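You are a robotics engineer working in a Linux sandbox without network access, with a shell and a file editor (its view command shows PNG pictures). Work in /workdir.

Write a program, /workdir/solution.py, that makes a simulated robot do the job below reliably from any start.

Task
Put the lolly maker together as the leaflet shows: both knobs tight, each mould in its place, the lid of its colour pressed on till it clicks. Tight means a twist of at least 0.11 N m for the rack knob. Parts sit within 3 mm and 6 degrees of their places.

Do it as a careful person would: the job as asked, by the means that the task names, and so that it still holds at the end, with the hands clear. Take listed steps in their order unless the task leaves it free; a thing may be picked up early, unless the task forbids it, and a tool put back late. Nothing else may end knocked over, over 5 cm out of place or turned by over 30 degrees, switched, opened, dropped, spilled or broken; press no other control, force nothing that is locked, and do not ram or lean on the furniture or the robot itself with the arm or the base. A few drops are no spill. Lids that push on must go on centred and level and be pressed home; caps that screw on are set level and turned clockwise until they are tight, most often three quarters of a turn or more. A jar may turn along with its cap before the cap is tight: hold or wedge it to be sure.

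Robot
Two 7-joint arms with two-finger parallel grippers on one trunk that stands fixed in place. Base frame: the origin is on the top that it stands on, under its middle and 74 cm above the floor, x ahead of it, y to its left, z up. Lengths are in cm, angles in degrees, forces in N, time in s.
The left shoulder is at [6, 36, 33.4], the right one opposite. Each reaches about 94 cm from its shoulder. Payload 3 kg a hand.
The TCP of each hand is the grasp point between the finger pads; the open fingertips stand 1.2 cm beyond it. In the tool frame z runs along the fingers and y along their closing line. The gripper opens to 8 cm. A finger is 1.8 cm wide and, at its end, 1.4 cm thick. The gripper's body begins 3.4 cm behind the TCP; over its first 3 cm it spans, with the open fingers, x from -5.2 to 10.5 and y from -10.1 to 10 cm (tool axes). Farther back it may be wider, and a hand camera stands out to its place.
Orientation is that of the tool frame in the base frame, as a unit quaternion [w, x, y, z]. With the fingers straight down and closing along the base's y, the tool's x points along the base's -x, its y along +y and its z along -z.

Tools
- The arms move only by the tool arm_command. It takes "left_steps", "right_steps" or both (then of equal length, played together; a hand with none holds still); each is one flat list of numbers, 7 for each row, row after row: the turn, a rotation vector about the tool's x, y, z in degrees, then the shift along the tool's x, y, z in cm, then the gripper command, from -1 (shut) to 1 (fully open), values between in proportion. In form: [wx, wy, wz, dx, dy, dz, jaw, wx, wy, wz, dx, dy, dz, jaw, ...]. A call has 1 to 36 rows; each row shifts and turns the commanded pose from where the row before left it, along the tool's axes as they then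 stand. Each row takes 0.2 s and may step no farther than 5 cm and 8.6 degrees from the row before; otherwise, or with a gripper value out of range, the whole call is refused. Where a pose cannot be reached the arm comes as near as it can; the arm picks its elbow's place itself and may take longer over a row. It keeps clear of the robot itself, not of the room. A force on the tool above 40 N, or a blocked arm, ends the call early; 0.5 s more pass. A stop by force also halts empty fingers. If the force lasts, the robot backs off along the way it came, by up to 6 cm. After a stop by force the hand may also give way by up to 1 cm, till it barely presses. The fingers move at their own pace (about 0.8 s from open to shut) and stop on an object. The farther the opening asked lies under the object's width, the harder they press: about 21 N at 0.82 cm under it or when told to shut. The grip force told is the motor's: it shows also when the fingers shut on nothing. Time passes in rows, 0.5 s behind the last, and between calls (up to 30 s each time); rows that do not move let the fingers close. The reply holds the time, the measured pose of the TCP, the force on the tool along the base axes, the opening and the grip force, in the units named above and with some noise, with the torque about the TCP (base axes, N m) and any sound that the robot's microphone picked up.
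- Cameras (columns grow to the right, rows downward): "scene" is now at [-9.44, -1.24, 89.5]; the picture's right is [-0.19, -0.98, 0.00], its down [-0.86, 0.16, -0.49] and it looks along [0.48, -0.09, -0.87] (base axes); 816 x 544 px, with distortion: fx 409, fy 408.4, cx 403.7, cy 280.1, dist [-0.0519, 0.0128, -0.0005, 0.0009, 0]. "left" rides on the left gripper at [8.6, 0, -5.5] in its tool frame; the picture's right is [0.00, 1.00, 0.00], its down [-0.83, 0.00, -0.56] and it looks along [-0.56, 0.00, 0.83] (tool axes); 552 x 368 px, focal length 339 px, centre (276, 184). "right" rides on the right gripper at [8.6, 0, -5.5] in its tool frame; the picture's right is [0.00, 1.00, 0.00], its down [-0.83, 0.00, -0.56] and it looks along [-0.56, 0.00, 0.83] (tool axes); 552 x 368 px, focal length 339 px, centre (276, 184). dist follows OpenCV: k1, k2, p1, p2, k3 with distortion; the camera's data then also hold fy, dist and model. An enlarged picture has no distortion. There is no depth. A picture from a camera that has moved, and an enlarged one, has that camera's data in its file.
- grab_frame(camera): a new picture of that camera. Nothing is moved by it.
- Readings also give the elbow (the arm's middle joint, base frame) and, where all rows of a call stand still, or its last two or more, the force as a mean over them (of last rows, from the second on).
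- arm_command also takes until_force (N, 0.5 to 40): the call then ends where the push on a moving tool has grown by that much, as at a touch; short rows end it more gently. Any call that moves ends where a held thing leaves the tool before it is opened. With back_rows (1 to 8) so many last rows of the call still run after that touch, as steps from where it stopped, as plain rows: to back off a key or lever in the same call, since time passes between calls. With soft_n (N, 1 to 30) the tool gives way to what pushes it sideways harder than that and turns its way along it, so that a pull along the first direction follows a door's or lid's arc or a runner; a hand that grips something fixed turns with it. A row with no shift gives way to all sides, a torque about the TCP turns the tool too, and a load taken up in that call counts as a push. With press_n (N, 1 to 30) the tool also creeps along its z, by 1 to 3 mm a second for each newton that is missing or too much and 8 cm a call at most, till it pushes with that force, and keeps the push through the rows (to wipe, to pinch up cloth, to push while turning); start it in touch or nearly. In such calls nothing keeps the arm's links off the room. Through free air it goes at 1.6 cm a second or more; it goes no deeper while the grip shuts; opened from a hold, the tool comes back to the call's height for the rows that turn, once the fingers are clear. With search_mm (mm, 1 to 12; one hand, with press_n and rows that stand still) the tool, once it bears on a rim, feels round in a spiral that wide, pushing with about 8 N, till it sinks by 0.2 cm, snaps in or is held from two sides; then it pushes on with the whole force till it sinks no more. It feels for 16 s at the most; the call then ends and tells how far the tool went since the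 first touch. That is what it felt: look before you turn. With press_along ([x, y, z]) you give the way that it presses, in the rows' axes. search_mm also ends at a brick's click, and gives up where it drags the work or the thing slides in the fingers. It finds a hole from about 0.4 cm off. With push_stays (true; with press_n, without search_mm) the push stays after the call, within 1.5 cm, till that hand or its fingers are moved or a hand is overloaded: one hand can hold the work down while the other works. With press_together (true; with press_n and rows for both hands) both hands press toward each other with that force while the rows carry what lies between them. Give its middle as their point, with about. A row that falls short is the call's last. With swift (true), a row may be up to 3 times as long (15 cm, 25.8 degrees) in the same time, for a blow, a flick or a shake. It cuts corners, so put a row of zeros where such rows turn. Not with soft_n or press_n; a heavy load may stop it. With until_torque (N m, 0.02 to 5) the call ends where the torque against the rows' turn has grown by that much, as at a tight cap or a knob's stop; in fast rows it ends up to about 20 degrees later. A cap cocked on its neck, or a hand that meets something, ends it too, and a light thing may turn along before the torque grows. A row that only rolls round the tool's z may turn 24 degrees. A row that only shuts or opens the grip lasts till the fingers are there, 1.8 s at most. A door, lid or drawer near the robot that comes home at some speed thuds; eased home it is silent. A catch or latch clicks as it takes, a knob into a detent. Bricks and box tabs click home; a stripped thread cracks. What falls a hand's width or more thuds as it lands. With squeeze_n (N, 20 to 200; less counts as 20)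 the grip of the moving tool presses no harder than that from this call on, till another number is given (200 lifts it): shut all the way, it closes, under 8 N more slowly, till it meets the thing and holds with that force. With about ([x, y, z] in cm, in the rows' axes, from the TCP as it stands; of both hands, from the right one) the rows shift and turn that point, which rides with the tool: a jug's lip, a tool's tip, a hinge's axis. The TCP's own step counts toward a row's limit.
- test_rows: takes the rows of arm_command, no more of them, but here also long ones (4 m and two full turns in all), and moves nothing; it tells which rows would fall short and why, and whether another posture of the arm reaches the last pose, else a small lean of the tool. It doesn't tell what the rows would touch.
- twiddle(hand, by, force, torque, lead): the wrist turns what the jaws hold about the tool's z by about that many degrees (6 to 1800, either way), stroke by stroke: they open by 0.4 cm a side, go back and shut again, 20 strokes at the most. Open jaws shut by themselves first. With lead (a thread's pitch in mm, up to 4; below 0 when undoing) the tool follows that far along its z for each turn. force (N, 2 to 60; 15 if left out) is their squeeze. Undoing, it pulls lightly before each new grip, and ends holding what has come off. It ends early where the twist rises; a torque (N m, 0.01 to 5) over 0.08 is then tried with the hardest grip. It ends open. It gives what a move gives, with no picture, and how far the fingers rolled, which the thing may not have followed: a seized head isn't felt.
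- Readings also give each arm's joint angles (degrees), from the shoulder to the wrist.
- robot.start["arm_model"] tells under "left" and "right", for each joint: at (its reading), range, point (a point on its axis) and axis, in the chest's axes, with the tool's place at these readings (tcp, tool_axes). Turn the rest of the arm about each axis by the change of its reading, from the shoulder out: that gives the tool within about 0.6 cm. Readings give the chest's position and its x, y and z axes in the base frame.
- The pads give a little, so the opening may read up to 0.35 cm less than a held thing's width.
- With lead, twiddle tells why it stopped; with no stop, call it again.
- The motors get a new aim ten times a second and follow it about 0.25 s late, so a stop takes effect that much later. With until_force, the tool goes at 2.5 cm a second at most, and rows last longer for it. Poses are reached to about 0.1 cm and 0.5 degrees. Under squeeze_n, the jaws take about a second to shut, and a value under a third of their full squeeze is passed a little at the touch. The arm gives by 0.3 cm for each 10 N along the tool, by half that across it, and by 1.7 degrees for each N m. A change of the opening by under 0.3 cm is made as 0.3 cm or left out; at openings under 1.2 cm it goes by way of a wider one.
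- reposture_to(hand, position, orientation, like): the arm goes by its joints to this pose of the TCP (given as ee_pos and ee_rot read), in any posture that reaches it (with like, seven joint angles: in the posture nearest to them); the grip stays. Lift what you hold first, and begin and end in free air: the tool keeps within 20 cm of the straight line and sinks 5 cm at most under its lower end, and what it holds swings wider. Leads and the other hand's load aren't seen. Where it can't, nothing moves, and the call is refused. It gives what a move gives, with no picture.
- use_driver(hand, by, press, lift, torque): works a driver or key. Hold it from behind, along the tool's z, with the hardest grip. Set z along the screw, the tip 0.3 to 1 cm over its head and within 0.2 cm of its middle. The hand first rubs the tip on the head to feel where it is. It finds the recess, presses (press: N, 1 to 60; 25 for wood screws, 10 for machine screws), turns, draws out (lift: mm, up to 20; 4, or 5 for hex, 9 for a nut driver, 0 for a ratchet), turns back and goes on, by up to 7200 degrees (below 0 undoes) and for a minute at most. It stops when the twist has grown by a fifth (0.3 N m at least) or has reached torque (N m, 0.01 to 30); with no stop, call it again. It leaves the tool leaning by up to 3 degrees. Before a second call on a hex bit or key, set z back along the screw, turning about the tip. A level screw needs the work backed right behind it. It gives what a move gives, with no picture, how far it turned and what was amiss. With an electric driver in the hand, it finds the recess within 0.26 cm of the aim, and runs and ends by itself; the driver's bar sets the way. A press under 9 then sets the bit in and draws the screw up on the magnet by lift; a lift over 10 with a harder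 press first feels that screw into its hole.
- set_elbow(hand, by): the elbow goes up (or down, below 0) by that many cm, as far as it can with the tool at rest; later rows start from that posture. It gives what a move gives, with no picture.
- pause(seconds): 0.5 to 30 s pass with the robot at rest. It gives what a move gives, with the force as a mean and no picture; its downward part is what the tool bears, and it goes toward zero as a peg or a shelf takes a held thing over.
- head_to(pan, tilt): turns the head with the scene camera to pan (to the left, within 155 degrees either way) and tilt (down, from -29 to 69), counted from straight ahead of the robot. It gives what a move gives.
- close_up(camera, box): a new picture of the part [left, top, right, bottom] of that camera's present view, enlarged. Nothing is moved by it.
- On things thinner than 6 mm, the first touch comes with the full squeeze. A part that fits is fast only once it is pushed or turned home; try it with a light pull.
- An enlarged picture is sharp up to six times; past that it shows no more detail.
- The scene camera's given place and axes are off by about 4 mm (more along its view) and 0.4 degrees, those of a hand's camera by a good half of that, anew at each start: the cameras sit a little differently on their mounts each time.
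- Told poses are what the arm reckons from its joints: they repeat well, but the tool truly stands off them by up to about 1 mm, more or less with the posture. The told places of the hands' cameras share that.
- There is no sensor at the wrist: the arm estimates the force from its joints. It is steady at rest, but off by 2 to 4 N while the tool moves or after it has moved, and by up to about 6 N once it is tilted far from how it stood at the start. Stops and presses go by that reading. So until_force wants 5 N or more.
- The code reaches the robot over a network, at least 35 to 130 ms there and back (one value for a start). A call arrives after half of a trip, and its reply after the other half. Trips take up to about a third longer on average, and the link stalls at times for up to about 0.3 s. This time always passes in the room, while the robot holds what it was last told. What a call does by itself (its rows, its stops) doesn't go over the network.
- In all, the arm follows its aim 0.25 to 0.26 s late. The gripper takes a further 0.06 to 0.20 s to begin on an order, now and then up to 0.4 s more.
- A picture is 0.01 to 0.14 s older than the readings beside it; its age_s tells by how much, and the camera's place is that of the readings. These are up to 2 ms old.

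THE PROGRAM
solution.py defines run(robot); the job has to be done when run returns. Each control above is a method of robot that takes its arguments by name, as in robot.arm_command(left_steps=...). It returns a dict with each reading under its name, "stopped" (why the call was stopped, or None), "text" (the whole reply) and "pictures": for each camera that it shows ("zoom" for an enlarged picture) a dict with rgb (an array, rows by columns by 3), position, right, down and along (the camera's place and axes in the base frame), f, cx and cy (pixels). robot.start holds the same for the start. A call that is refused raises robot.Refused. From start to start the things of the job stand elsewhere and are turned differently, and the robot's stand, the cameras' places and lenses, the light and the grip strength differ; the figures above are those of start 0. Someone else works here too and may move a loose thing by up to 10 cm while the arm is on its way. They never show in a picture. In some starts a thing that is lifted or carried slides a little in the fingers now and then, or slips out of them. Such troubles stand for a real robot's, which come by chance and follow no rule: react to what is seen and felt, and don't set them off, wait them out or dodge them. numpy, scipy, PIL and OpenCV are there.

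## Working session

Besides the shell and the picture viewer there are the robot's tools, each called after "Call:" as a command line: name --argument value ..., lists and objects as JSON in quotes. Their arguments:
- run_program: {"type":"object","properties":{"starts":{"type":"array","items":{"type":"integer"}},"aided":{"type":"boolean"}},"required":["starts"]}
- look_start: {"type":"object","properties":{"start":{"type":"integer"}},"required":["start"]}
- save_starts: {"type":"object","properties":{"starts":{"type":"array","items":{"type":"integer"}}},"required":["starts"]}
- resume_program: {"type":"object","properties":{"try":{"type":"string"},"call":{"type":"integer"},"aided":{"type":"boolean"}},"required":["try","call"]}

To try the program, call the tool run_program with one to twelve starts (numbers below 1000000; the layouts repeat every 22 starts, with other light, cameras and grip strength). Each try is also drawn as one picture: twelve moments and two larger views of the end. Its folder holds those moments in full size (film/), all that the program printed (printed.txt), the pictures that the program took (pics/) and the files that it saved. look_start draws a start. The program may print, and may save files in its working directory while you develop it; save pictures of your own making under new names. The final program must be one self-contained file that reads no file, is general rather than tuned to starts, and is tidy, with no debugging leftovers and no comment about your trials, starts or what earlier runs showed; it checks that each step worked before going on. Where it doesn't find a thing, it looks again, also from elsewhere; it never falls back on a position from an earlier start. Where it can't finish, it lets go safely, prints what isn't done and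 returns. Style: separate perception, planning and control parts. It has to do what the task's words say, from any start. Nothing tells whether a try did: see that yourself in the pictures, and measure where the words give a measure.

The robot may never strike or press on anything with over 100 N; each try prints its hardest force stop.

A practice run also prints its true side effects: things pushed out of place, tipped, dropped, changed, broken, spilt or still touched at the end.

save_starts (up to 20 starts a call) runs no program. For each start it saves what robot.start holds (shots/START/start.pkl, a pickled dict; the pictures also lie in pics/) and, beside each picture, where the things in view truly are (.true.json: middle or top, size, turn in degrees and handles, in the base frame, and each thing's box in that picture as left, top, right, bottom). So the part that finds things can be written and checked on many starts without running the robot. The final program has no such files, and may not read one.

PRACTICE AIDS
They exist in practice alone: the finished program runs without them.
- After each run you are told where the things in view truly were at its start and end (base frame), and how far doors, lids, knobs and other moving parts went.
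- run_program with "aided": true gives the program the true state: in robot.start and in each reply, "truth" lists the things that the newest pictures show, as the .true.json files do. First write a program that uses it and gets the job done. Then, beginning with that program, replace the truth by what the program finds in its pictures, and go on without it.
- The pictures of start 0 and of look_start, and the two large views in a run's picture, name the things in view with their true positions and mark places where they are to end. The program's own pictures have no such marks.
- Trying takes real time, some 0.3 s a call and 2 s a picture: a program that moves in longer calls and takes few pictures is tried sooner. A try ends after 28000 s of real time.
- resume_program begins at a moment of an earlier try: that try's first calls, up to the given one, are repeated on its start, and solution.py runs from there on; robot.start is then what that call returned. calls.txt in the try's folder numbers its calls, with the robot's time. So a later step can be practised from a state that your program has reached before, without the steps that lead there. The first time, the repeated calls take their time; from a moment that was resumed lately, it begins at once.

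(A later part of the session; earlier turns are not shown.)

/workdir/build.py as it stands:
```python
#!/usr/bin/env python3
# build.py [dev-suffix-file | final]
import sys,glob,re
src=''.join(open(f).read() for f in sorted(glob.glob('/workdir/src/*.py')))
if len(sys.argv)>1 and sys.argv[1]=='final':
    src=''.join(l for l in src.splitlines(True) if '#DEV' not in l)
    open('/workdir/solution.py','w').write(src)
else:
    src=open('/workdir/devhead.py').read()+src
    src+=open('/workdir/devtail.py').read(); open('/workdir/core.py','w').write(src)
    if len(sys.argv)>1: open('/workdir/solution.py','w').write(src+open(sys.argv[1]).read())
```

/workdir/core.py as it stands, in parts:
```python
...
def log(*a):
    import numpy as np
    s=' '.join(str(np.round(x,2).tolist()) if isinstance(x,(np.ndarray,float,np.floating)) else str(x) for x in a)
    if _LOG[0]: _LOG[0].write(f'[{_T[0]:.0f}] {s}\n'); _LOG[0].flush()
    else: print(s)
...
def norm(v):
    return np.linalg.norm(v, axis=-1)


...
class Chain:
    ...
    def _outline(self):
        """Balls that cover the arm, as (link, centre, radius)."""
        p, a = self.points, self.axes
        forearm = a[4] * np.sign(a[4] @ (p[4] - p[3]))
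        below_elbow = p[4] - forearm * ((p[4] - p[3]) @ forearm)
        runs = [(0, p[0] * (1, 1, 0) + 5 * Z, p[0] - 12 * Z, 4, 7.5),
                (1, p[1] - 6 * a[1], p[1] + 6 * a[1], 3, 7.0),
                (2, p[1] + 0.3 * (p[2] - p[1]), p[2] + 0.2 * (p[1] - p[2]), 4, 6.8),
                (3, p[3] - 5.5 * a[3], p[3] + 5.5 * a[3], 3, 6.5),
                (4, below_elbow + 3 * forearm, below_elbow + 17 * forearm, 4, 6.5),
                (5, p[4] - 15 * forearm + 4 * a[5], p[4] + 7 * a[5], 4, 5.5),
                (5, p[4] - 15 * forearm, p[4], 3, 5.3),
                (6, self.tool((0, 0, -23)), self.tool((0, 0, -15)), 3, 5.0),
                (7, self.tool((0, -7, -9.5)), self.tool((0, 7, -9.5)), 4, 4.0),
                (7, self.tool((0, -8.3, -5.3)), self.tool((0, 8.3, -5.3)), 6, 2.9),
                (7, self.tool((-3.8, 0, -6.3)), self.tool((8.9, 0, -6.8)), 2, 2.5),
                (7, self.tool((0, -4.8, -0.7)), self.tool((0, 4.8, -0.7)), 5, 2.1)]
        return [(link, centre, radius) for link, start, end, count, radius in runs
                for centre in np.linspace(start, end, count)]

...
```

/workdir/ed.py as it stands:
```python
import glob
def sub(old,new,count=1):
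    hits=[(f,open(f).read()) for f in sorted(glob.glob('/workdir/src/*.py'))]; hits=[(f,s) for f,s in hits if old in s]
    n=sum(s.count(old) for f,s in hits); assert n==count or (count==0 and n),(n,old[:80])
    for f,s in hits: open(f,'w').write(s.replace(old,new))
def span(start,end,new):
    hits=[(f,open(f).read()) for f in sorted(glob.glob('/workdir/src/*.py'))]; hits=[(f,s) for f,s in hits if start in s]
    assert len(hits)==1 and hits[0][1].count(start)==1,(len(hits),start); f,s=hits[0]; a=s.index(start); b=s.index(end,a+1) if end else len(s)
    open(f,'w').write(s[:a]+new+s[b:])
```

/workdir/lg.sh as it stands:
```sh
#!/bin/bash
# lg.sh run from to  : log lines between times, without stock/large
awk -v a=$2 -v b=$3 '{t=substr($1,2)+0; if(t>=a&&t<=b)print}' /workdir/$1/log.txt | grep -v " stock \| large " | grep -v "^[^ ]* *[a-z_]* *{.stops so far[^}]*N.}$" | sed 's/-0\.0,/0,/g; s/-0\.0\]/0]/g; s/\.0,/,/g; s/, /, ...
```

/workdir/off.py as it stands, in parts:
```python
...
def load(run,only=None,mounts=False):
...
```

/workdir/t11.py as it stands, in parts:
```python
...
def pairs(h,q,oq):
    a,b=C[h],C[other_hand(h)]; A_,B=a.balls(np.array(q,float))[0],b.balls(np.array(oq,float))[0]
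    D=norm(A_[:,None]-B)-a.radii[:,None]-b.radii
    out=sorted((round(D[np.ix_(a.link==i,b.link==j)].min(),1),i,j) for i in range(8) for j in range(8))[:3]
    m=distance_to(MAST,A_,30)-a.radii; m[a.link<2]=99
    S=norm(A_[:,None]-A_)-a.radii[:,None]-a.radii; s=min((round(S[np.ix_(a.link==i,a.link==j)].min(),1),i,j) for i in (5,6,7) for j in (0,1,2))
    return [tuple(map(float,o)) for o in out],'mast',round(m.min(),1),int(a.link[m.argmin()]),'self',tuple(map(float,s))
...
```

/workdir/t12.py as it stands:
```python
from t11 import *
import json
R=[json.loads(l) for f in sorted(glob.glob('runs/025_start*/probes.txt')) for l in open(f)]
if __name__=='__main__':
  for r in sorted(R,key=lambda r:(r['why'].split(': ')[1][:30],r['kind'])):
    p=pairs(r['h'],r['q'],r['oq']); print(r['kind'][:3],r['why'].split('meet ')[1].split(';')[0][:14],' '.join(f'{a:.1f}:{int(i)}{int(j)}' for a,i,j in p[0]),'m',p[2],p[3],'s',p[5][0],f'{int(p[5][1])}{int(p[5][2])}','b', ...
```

View /workdir/v/x.png

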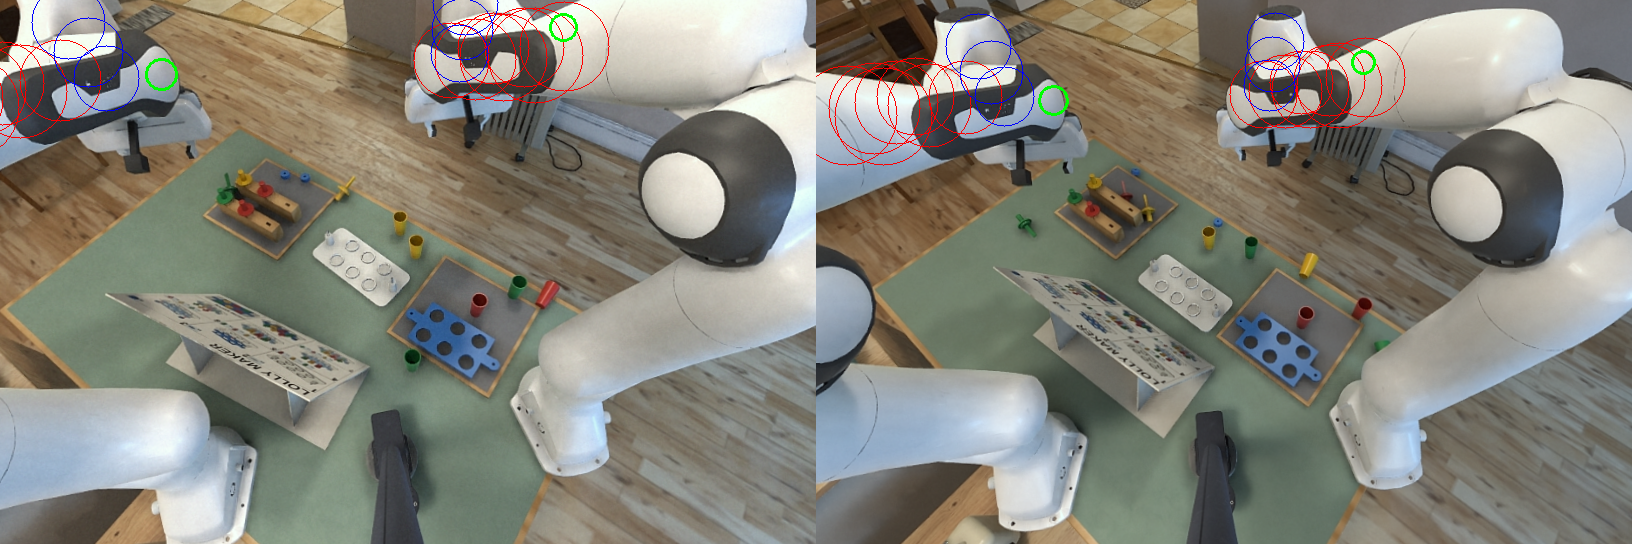

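```bash
cd /workdir && cat > _e.py <<'EOF'
from ed import *
sub('''        runs = [(0, p[0]''','''        inward = -a[5] * np.sign(a[5][1] * p[0][1])    # the arms are mirror images
        runs = [(0, p[0]''')
sub('(5, p[4] - 15 * forearm + 4 * a[5], p[4] + 7 * a[5], 4, 5.5)','(5, p[4] - 15 * forearm + 4 * inward, p[4] + 7 * inward, 4, 5.5)')
EOF
python _e.py && ./build.py d0.py && cat > _t.py <<'EOF'
from t13 import *
import collections
by=collections.defaultdict(list)
for (h,q,oq),g in zip(S,G):
    p=pairs(h,q,oq)[0][0]; by[tuple(sorted(map(int,p[1:])))].append(round(g,1))
for k in sorted(by): print(k,sorted(map(float,by[k])))
print('reposture accepted at')
by=collections.defaultdict(list)
for r in R:
    if 'other arm' in r['why'] and r.get('back',0)>.4:
        p=pairs(r['h'],r['rq'],r['oq'])[0][0]; by[tuple(sorted(map(int,p[1:])))].append(p[0])
for k in sorted(by): print(k,sorted(map(float,by[k])))
for n in (0,1,2,3,7): print(pickle.load(open(f'shots/{n}/start.pkl','rb'))['left_joint angles'],pickle.load(open(f'shots/{n}/start.pkl','rb'))['right_joint angles'])
EOF
python _t.py
```

```text
0 []
(1, 5) [1.7, 2.5, 2.6]
(1, 7) [-0.3, 0.0, 1.0, 1.1, 1.1, 1.3, 1.4, 1.4, 1.4, 1.4, 1.5, 1.6, 1.9, 2.3, 2.3, 2.3, 2.4, 2.5, 2.5, 2.6, 3.1]
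(2, 7) [-0.1, 0.4, 0.8]
(3, 6) [-0.0, 2.9]
(3, 7) [-1.2, -0.1]
(4, 7) [-1.4, -0.9, 0.3]
(5, 5) [1.2]
(5, 6) [-0.2, 0.1, 0.2, 0.3, 0.3, 0.4, 0.4, 0.6, 1.0]
(5, 7) [-1.2, -1.0, -0.7, -0.6, -0.5, -0.4, -0.2, -0.1, -0.1, -0.1, 0.0, 0.2, 0.2, 0.2, 0.4, 0.4, 0.5, 0.6, 0.7, 0.8, 1.3]
(6, 6) [-0.8]
(6, 7) [-1.6, -1.4, -0.8, -0.7, -0.5]
(7, 7) [-3.6, -3.2, -2.5, -2.4, -2.1, -2.1, -2.0, -2.0, -2.0, -1.9, -1.9, -1.8, -1.8, -1.7, -1.4, -1.4, -1.4, -1.3, -1.3, -1.2, -1.2, -1.2, -1.1, -0.9, -0.9, -0.8, -0.8, -0.7, -0.7, -0.5, -0.5]
reposture accepted at
(1, 7) [0.3, 1.4, 1.4, 1.8, 2.4]
(4, 7) [-0.9, -0.4]
(5, 5) [1.5]
(5, 6) [0.2, 0.7, 0.7, 0.7, 0.8, 1.0]
(5, 7) [-0.8, -0.6, -0.5, -0.1, 0.2, 0.2, 0.3, 0.9, 0.9, 1.0, 1.4]
(6, 7) [-0.3, -0.0, 0.9]
(7, 7) [-3.6, -1.6, -1.6, -1.0, -0.8, -0.6, -0.5, -0.4, -0.4, -0.3, -0.2, -0.2, -0.2, -0.1, -0.1, 0.0, 0.0, 0.0, 0.3, 0.4, 0.4, 0.4, 0.5, 0.5, 0.8, 0.8, 0.9, 0.9, 1.1, 1.2]
[5.3, -12.8, -0.2, 128.3, -0.1, 64.6, 5.0] [9.9, -7.8, 5.1, 127.2, 0.9, 60.6, 14.5]
[6.5, -26.2, 5.9, 144.1, 3.0, 62.0, 10.4] [11.0, -14.1, 8.4, 136.7, 2.4, 57.3, 17.9]
[3.5, -18.8, 2.9, 133.4, 1.0, 65.3, 5.9] [13.4, 13.0, 3.4, 104.8, -0.8, 62.2, 17.1]
[-0.1, -14.9, 0.6, 133.1, 0.2, 61.9, 0.5] [20.6, -7.6, 5.9, 125.8, 0.9, 61.7, 26.0]
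[2.8, -14.0, 5.8, 131.5, 1.6, 62.4, 7.7] [16.1, 0.7, 4.5, 121.3, -0.1, 57.9, 20.5]
```

```bash
cd /workdir && t=$(grep TROUBLE runs/024_start51/log.txt | head -1 | sed 's/\[\([0-9]*\)\].*/\1/'); ./lg.sh runs/024_start51 $((t-30)) $((t+110)) 170; echo; for s in 46 47 48 51 65; do echo "== $s"; grep "AUDIT\|missing\|plan \|calibrated\|scene " runs/024_start$s/log.txt | sed 's/   */ /g; s/, /,/g' | cut -c1-130; done
```

```text
[829] advance left short [0.01,0.05,0.01] force [1.6,0.5,-1.3]
[829] held [-0.13,-0.02,0.18] [0.09,0.77,0] sup 0.74 0.52 7 gap 3.37
[829] stand [0.01,-0.01,0.0] -0.03 sup 0.88 0.33
[839] sunk [-0.03,-0.02,-0.01] force [-0.1,2,1.2]
[843] stand [-0.01,-0.05,0.0] 0.2 sup 0.73 0.44
[843] seated red mould [0,0,-0.37] tilt 0.21 sup 0.96 0.49
[843] STEP the yellow mould at the back middle
[843] pick yellow mould [55.17,-4.01,3.3] tilt 0.0 left place 0 3.35 5.35 cost 3.28 [-0.71,38.56,43.91,106.63,-34.86,49.15,-153.93]
[849] confirm yellow mould [55.17,-4.01,3.3] shift 0.12 sup 1.0 1.0 share 0.85
[849] joint [55.19,-3.96,3.31] tilt 0.0 sup 0.96
[854] advance left short [-0.07,-0.01,0.03] force [0.8,0.4,-1.0]
[855] closed left gap 0.0 for 3.35 force [1.1,0.4,-1.0]
[859] TROUBLE the left hand has missed the yellow mould 
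[884] stand [-0.06,-0.01,0.0] -0.07 sup 0.96 0.38
[884] mounted 4 loose 11
[884] STEP the yellow mould at the back middle
[884] pick yellow mould [63.73,-0.24,3.31] tilt 0.0 right place 0 3.35 5.35 cost 3.08 [11.89,38.42,23.11,96.02,-18.73,49.42,-130.75]
[893] confirm yellow mould [63.73,-0.24,3.31] shift 0.1 sup 1.0 1.0 share 0.88
[893] joint [63.76,-0.23,3.54] tilt 0.25 sup 0.98
[900] advance right short [0.05,-0.02,0.03] force [0.1,0.4,-0.5]
[901] closed right gap 3.54 for 3.35 force [-0.7,-1,-1.7]
[904] held [-0.01,0.01,0.06] [-0.37,-1.83,-0.01] sup 1.0 0.52 1 gap 3.54
[904] STEP the yellow mould at the back middle
[904] place right [38.55,6.09,6.31] tilt 1.87 4.75 cost 1.31 [-20.56,31.34,73.85,129.11,-41.52,47.53,-160.17]
[910] held [0.02,0,0.04] [0.42,-0.89,0.02] sup 1.0 0.52 1 gap 3.54
[910] stand [-0.01,-0.09,0] 0.01 sup 0.96 0.4
[916] advance right short [-0.04,0.02,-0.01] force [-1.8,-1.3,-1.7]
[916] held [-0.13,-0.01,0.15] [-0.31,0.6,-0.01] sup 1.0 0.53 1 gap 3.5
[916] stand [0.02,0,0.01] -0.08 sup 0.94 0.27
[924] STOP row 18 (right hand): force 
[924] sunk [-0.05,0.02,0.19] force [-0.2,-1.3,-1.1]
[928] stand [-0.01,-0.01,0] 0.04 sup 0.86 0.54
[928] seated yellow mould [0.02,0.03,0.43] tilt 0.51 sup 0.84 0.56
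[928] STEP the green mould at the back right
[928] pick green mould [50.7,-15.01,3.3] tilt 0.0 right place 0 3.35 5.35 cost 3.15 [-36.85,21.34,59.55,137.12,-32.17,36.09,-163.13]
[932] confirm green mould [50.7,-15.01,3.3] shift 0.08 sup 1.0 1.0 share 0.71
[932] joint [50.7,-15.02,3.31] tilt 0.0 sup 0.95
[937] advance right short [-0.04,-0.03,0.03] force [-0.3,0,1.1]
[938] closed right gap 3.4 for 3.35 force [-0.8,-0.5,0.3]
[941] held [-0.14,-0.01,-0.1] [-0.41,0.1,-0.01] sup 1.0 0.49 1 gap 3.4
[941] STEP the green mould at the back right
[941] place right [42.61,10.14,6.15] tilt 0.42 4.75 cost 1.33 [-5.43,34.4,61.15,116.07,-38.04,52.43,-144.37]
[945] held [0.03,0,0.07] [0.02,-2.56,0] sup 1.0 0.49 1 gap 3.4
[945] stand [-0.05,-0.06,0] -0.06 sup 0.93 0.3
[951] advance right short [0.01,0,-0.02] force [0,-3,-1.7]
[951] held [-0.01,0.01,0.06] [0.29,0.15,0.01] sup 0.98 0.5 1 gap 3.4
[951] stand [0.04,0,0.0] 0.03 sup 0.92 0.23
[961] sunk [-0.05,0.01,-0.06] force [-0.1,-1.1,2.4]
[965] stand [-0.02,0.01,0] 0.05 sup 0.84 0.49
[965] seated green mould [0.02,0.03,0.12] tilt 0.45 sup 0.84 0.55
[965] STEP the green mould at the front left
[965] pick green mould [17.76,-42.83,1.46] tilt 86.23 right place -45 3.35 5.35 cost 18.02 [110.55,34.43,-114.36,171.38,21.01,69.9,-32.48]

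== 46
[51] calibrated left 5 [45.29,3.95,-0.02] 34.41 0.95 [-0.22,-0.09,-0.22] [-0.04,-0.14,0.02]
[83] calibrated right 5 [45.29,4.06,0.01] 34.28 0.94 [0.15,0.22,-0.33] [0.07,0.04,-0.08]
[88] scene [-0.98,0.07,0.0] 0.96
[95] plan ['red','yellow','green','green','red','yellow'] 0.89 [33.09,16.81,0.0] 47.3
[1548] AUDIT []
== 47
[47] calibrated left 5 [45.24,4.85,-0.01] 56.87 0.94 [0.01,0.0,0.02] [0.09,-0.02,-0.02]
[74] calibrated right 5 [45.16,4.9,-0.02] 56.84 0.95 [0.1,-0.13,-0.14] [0.2,0.01,-0.1]
[78] scene [-0.85,0.32,0.0] 0.97
[84] plan ['red','yellow','green','green','red','yellow'] 0.52 [27.16,13.82,0.01] 30.25
[1588] AUDIT []
== 48
[50] calibrated left 5 [42.98,5.85,-0.02] 35.66 0.94 [-0.14,0.15,0.04] [0.07,0.06,0.02]
[80] calibrated right 5 [42.98,5.98,-0.01] 35.52 0.95 [-0.02,0.04,0.11] [0.08,0.17,-0.26]
[87] scene [-0.97,0.39,0.0] 0.97
[93] plan ['red','yellow','green','green','red','yellow'] 0.91 [26.6,15.52,0.0] 38.96
[1624] AUDIT []
== 51
[48] calibrated left 5 [40.93,3.92,-0.04] 45.4 0.94 [-0.0,0.27,0.05] [-0.07,0.24,-0.2]
[80] calibrated right 5 [40.83,3.78,-0.02] 45.25 0.94 [0.17,-0.09,-0.04] [-0.04,0.14,-0.09]
[84] scene [1.24,0.04,-0.0] 0.98
[90] plan ['red','yellow','green','green','red','yellow'] 0.9 [32.9,13.88,0.01] 49.2
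[1544] AUDIT []
== 65
[45] calibrated left 5 [43.61,6.39,-0.04] 35.52 0.94 [0.02,-0.0,-0.47] [0.02,-0.04,-0.05]
[72] calibrated right 5 [43.58,6.48,-0.01] 35.45 0.95 [0.04,-0.12,-0.04] [0.04,-0.09,-0.07]
[78] scene [-1.21,0.18,0.0] 0.97
[83] plan ['red','yellow','green','green','red','yellow'] 0.92 [25.57,12.49,0.0] 29.56
[1666] AUDIT []
```

```bash
cd /workdir && cat > stat.py <<'EOF'
import re,sys,glob,collections,numpy as np
np.set_printoptions(linewidth=200,suppress=True,precision=2)
D=collections.defaultdict(list); num=lambda s:[float(x) for x in re.findall(r'-?\d+\.?\d*(?:e-?\d+)?',s)]
for run in sorted(g for a in sys.argv[1:] for g in glob.glob(a)):
    L=open(run+'/log.txt').read().split('\n'); s=run.split('start')[-1]; kind=''; sunk=[]; press=0
    for l in L:
        m=re.match(r'\[(\d+)\] +(\w+)(.*)',l)
        if not m: continue
        t,w,r=m.groups(); tag=f'{s}@{t}'
        if w=='STEP': kind=next(k for k in('rack','knob','mould','lid') if k in r)
        if w=='sunk': sunk.append(num(r)[2])
        if w=='press': press+=1
        if w=='seated':
            n=num(r); D['seat z '+kind+('' if sunk or kind!='knob' else ' tight')].append((n[2],tag)); D['seat sup '+kind].append((n[4],tag)); D['seat tilt'].append((n[3],tag))
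            if sunk: D['sinks '+kind].append((len(sunk),tag)); D['sunk z '+kind].append((sunk[-1],tag))
            if kind=='lid': D['presses'].append((press,tag))
            sunk=[]; press=0
        if w=='held': n=num(r); D['held sup '+kind].append((n[6],tag)); D['held shift '+kind].append((np.linalg.norm(n[:3]),tag))
        if w=='stand': n=num(r); D['stand sup'].append((n[4] if n[5]>.1 else 1,tag)); D['stand shift'].append((np.linalg.norm(n[:2]),tag))
        if w=='confirm': n=num(r); D['confirm shift'].append((n[3],tag)); D['confirm sup'].append((n[4],tag))
        if w=='advance': D['advance short'].append((np.linalg.norm(num(r)[:3]),tag))
        if w=='closed': n=num(r); D['gap err'].append((n[0]-n[1],tag))
        if w=='pick': D['pick cost'].append((num(r.split('cost')[1])[0],tag))
for k in sorted(D):
    v=sorted(D[k]); f=lambda e:' '.join(f'{a:.2f}({b})' for a,b in e)
    lo='sup' in k or ' z ' in k or 'gap' in k; hi='sup' not in k
    print(f'{k:17s} n{len(v):3d} med {v[len(v)//2][0]:.2f}',('lo '+f(v[:3]))*lo,('hi '+f(v[::-1][:3]))*hi)
EOF
mv stat.py margins.py; python margins.py 'runs/024_start4[678]' 'runs/024_start5[158]' runs/024_start65
```

```text
advance short     n228 med 0.05  hi 4.52(48@966) 0.29(65@1143) 0.11(47@646)
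confirm shift     n 87 med 0.05  hi 0.34(47@1362) 0.32(47@1442) 0.32(47@1236)
confirm sup       n 87 med 1.00 lo 0.66(65@896) 0.67(51@1065) 0.71(65@1580) 
gap err           n144 med 0.01 lo -3.35(51@855) -0.16(55@285) -0.16(65@1586) hi 0.51(48@1370) 0.23(48@948) 0.20(47@1018)
held shift knob   n 37 med 0.04  hi 0.20(51@542) 0.11(51@281) 0.10(46@601)
held shift lid    n120 med 0.08  hi 0.48(46@1266) 0.37(47@1371) 0.28(51@1426)
held shift mould  n 98 med 0.14  hi 0.49(47@1077) 0.43(51@1091) 0.40(48@1063)
held shift rack   n 21 med 0.04  hi 0.16(48@254) 0.13(46@263) 0.13(65@221)
held sup knob     n 37 med 1.00 lo 0.00(46@621) 0.51(46@614) 0.59(46@611) 
held sup lid      n120 med 0.96 lo 0.00(46@1332) 0.00(46@1341) 0.00(47@1161) 
held sup mould    n 98 med 1.00 lo 0.00(65@906) 0.74(51@829) 0.77(48@1029) 
held sup rack     n 21 med 0.95 lo 0.78(55@243) 0.79(55@248) 0.80(51@225) 
pick cost         n 89 med 4.36  hi 22.64(65@1427) 22.54(47@1430) 18.02(51@965)
presses           n 31 med 1.00  hi 3.00(46@1313) 3.00(46@1292) 1.00(65@1648)
seat sup knob     n 23 med 1.00 lo 0.88(47@474) 0.92(51@515) 0.92(65@499) 
seat sup lid      n 31 med 1.00 lo 0.73(51@1366) 0.74(46@1292) 0.81(46@1399) 
seat sup mould    n 30 med 0.81 lo 0.42(48@1077) 0.56(65@881) 0.65(46@1030) 
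seat sup rack     n  7 med 0.98 lo 0.95(47@239) 0.97(48@278) 0.97(58@254) 
seat tilt         n 91 med 0.27  hi 0.86(65@1113) 0.58(51@1105) 0.57(48@930)
seat z knob       n 12 med 0.53 lo 0.28(51@569) 0.34(48@593) 0.35(46@634) hi 0.73(55@316) 0.67(58@306) 0.64(51@300)
seat z knob tight n 11 med -0.02 lo -0.14(46@569) -0.07(51@785) -0.04(51@515) hi 0.51(47@596) 0.08(47@819) 0.02(48@795)
seat z lid        n 31 med -0.06 lo -0.26(51@1317) -0.20(48@1436) -0.18(48@1354) hi 0.08(46@1313) 0.07(47@1140) 0.06(46@1399)
seat z mould      n 30 med 0.10 lo -0.37(51@843) -0.33(48@1077) -0.32(46@1098) hi 0.46(51@1105) 0.43(51@928) 0.42(65@839)
seat z rack       n  7 med -0.01 lo -0.05(65@247) -0.03(55@261) -0.01(48@278) hi 0.02(58@254) 0.01(46@289) -0.00(47@239)
sinks knob        n 12 med 1.00  hi 2.00(55@316) 1.00(65@550) 1.00(65@293)
sinks lid         n 30 med 1.00  hi 1.00(65@1648) 1.00(65@1572) 1.00(65@1427)
sinks mould       n 30 med 1.00  hi 5.00(51@1044) 2.00(65@1214) 2.00(46@1098)
sinks rack        n  7 med 1.00  hi 1.00(65@247) 1.00(58@254) 1.00(55@261)
stand shift       n354 med 0.06  hi 1.07(46@611) 0.76(65@1088) 0.63(65@981)
stand sup         n354 med 0.81 lo 0.09(47@752) 0.11(47@732) 0.41(65@1294) 
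sunk z knob       n 12 med 0.61 lo 0.52(58@306) 0.53(48@332) 0.55(46@634) hi 1.04(51@569) 1.02(65@550) 0.67(51@300)
sunk z lid        n 30 med 0.09 lo -0.05(48@1307) -0.03(48@1262) -0.03(65@1351) hi 0.30(46@1399) 0.24(47@1350) 0.19(47@1273)
sunk z mould      n 30 med -0.00 lo -0.12(46@986) -0.11(48@840) -0.09(48@1119) hi 0.24(46@1030) 0.21(51@1044) 0.21(48@1212)
sunk z rack       n  7 med 0.02 lo -0.02(51@248) -0.00(48@278) -0.00(58@254) hi 0.06(46@289) 0.04(47@239) 0.03(55@261)
```

```bash
cd /workdir && ./lg.sh runs/024_start46 1255 1345 150 | sed "s/{'stops so far': '[^']*',*//"; echo; ./lg.sh runs/024_start46 598 634 150; echo; ./lg.sh runs/024_start51 965 1045 150; echo; ./lg.sh runs/024_start48 950 972 150
```

```text
[1257] advance left short [0.02,0.01,0.06] force [0.3,-0.2,1.0]
[1258] closed left gap 1.39 for 1.45 force [-0.1,0.2,1.0]
[1261] held [-0.24,0.01,0.11] [0.06,0.15,-30.0] sup 0.94 0.49 1 gap 1.39
[1261] STEP the green lid at the back right
[1261] place left [49.2,10.64,9.66] tilt 0.16 2.85 cost 1.18 [-9.42,4.95,39.71,136.21,-4.66,40.1,-134.05]
[1266] held [-0.3,0.01,0.38] [0.08,0.63,-0.51] sup 1.0 0.5 1 gap 1.39
[1266] stand [-0.04,-0.05,-0.01] -0.18 sup 0.75 0.3
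[1272] advance left short [0.01,0.03,0.06] force [0.9,0.2,0.4]
[1272] held [0.16,0,-0.01] [-0.02,-0.16,-3.16] sup 0.78 0.12 1 gap 1.48
[1272] stand [-0.03,0,-0.01] -0.18 sup 0.57 0.21
[1281] sunk [0.11,-0.08,0.02] force [0.9,0.2,4.3]
[1283] press 12 [49.49,10.56,9.99] [0.4,0.5,11.5]
[1285] press 20 [49.54,10.48,9.97] [-2.9,1.8,21.7]
[1287] press 30 [49.55,10.48,9.95] [-4.4,1.3,29.8]
[1292] stand [0.05,-0.05,-0.01] 0.24 sup 0.64 0.33
[1292] seated green lid [0.02,-0.03,0.02] tilt 0.24 sup 0.74 0.63
[1292] STEP the green lid at the back right
[1296] stand [0.05,0.05,0.0] -0.01 sup 0.6 0.32
[1302] advance left short [-0.01,0.02,-0.04] force [-0.9,0.1,3.9]
[1303] closed left gap 1.41 for 1.45 force [-0.4,-0.5,3.9]
[1305] press 12 [49.03,10.51,9.63] [-1,-1.3,9.6]
[1307] press 20 [49.06,10.46,9.62] [-2.5,1.2,17.8]
[1309] press 30 [49.16,10.43,9.61] [-4.1,1,29.6]
[1313] stand [0,0.02,0.01] 0.0 sup 0.65 0.3
[1313] seated green lid [0,0,0.08] tilt 0.48 sup 1.0 0.48
[1313] STEP the green lid at the front left
[1313] pick green lid [66.07,38.3,2.19] tilt 100.6 left pass -100 0.5 2.9 cost 7.13 [-17.25,24.61,13.13,116.67,-9.44,39.73,-78.0]
[1320] confirm green lid [66.07,38.3,2.19] shift 0.02 sup 0.99 1.0 share 0.84
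[1320] joint [66.06,38.29,2.18] tilt 100.52 sup 0.96
[1328] advance left short [-0.01,-0.02,0.03] force [0.3,-0.5,1.1]
[1329] closed left gap 0.4 for 0.5 force [0.3,-0.5,1.1]
[1332] held [0,0,0.0] [0,0,0] sup 0.0 0.0 1 gap 0.4
[1332] STEP the green lid at the front left
[1341] held [0,0,0.0] [0,0,0.0] sup 0.0 0.0 1 gap 0.4
[1341] pass [51.95,-2.55,16.34] [-14.4,29.9,51.7,125.2,-14.6,25.1,-46.4] [51.93,-7.8,17.26] [-32.71,24.42,39.39,135.42,82.82,65.57,11.52] 2.78

[598] closed left gap 2.55 for 2.62 force [0.1,0.4,3.4]
[601] held [0.04,0,0.09] [0.01,-1.04,-0.01] sup 0.82 0.51 1 gap 2.55
[601] STEP the right knob
[601] place left [53.71,10.46,6.55] tilt 14.96 4.02 cost 1.25 [23.22,19.6,2.61,119.65,10.72,52.94,-148.18]
[611] held [0.02,0,0.06] [0.01,0.57,-0.01] sup 0.59 0.38 7 gap 2.55
[611] stand [0.93,0.53,-0.01] -1.68 sup 0.91 0.57
[611] place left [54.82,10.72,6.62] tilt 15.53 4.02 cost 0.83 [21.86,21.13,3.24,117.02,9.9,54.81,-149.88]
[614] held [0,0,-0.01] [0.01,0.21,0] sup 0.51 0.38 7 gap 2.55
[614] stand [0.02,0.01,-0.01] -0.04 sup 0.9 0.59
[621] advance left short [0.02,0.05,-0.05] force [0.8,0,1.5]
[621] held [0,0,0.0] [0,0,0] sup 0.0 0.05 1 gap 2.55
[621] stand [-0.02,-0.05,0] -0.02 sup 0.72 0.45
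[630] STOP row 13 (left hand): force {'stops so far': '1,the hardest at 54 N'}
[630] sunk [0,0.04,0.55] force [0.4,0.2,1.3]
[634] stand [0.02,0.08,-0.01] 0.25 sup 0.87 0.68
[634] seated knob [0,-0.02,0.35] tilt 0.06 sup 0.94 0.2
[634] STEP the right knob

[965] stand [-0.02,0.01,0] 0.05 sup 0.84 0.49
[965] seated green mould [0.02,0.03,0.12] tilt 0.45 sup 0.84 0.55
[965] STEP the green mould at the front left
[965] pick green mould [17.76,-42.83,1.46] tilt 86.23 right place -45 3.35 5.35 cost 18.02 [110.55,34.43,-114.36,171.38,21.01,69.9,-32.48]
[979] confirm green mould [17.76,-42.83,1.46] shift 0.1 sup 0.98 1.0 share 0.63
[979] joint [17.86,-42.78,1.52] tilt 85.47 sup 0.97
[984] advance right short [0.07,-0.02,0.02] force [0.8,-2.2,-1.7]
[986] closed right gap 3.47 for 3.35 force [0.8,-2.2,-1.4]
[989] held [0.05,0.01,-0.21] [-0.11,-3.9,0.12] sup 1.0 0.53 1 gap 3.47
[989] STEP the green mould at the front left
[989] place right [38.66,-2.02,6.49] tilt 41.1 4.75 cost 1.82 [10.41,15.82,25.48,123.62,25.44,71.73,-143.71]
[993] reposture refused [109,23.2,-99.1,154.8,13.3,98.6,-47.3] [93.99,-3.21,-81.1,151.83,3.61,96.45,-37.41] reposture_to was refused: it found no way 
[994] posture differs [93.99,-3.21,-81.1,151.83,3.61,96.45,-37.41] [104.9,13.7,-89.6,151.4,12.3,98.8,-50.9]
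[994] reposture refused [104.9,13.7,-89.6,151.4,12.3,98.8,-50.9] [78.49,-28.01,-62.35,148.69,-5.18,94.73,-28.77] reposture_to was refused: it found no
[997] posture differs [78.49,-28.01,-62.35,148.69,-5.18,94.73,-28.77] [131.8,29.5,-116.4,147.3,21.4,101.7,-68.4]
[1004] posture differs [31.79,1.36,-2.43,128.11,23.25,91.84,-110.5] [58.7,1.5,-29.5,128,23.7,92.2,-111.0]
[1008] held [-0.07,0.01,0.05] [0.14,-0.4,-0.12] sup 1.0 0.32 1 gap 3.47
[1008] stand [0.13,0.02,0.0] 0.37 sup 0.88 0.18
[1015] advance right short [0.02,0.04,-0.01] force [-0.8,-1.5,-2.3]
[1015] held [0.06,0.01,-0.1] [0.02,-0.28,-0.01] sup 1.0 0.41 1 gap 3.47
[1015] stand [-0.07,0.04,0.0] -0.3 sup 0.81 0.17
[1024] STOP row 15 (right hand): force 
[1024] sunk [0.12,0.05,0.33] force [1,-3.2,-2.8]
[1025] STOP row 3 (right hand): force 
[1025] sunk [0.02,-0.01,0.33] force [0.9,-3.1,-2.1]
[1031] STOP row 5 (right hand): force 
[1031] sunk [-0.02,0.07,0.47] force [-0.1,-2.8,-0.7]
[1033] STOP row 5 (right hand): force 
[1033] sunk [-0.06,0,0.4] force [-0.6,-3.1,-3.8]
[1040] STOP row 7 (right hand): force 
[1040] sunk [0.1,0,0.21] force [2,-4.2,-2.5]
[1044] stand [-0.19,0.04,0.0] -0.77 sup 0.83 0.18
[1044] seated green mould [0,-0.02,0.1] tilt 0.17 sup 1.0 0.21
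[1044] STEP the red mould at the front middle
[1044] pick red mould [29.42,-39.65,3.3] tilt 0.0 left place 0 3.35 5.35 cost 5.83 [63.38,63.04,19.05,50.16,-18.14,69.11,-54.44]

[952] held [0.09,0.01,-0.14] [0.27,-1.58,-0.25] sup 1.0 0.52 1 gap 3.58
[952] STEP the green mould at the front left
[952] set down right [51.65,-6.59,5.56]
[966] STOP row 19 (right hand): force 
[966] advance right short [0.05,0.04,-4.52] force [-0.9,0.1,1.2]
```

```bash
cd /workdir && wc -l src/*
```

```text
   218 src/00_base.py
    65 src/05_things.py
   298 src/10_views.py
   336 src/12_search.py
    36 src/15_world.py
   250 src/20_kin.py
   256 src/25_grips.py
   103 src/30_control.py
    48 src/32_motion.py
    41 src/35_eyes.py
   283 src/40_scout.py
   290 src/45_handler.py
   181 src/50_job.py
  2405 total
```

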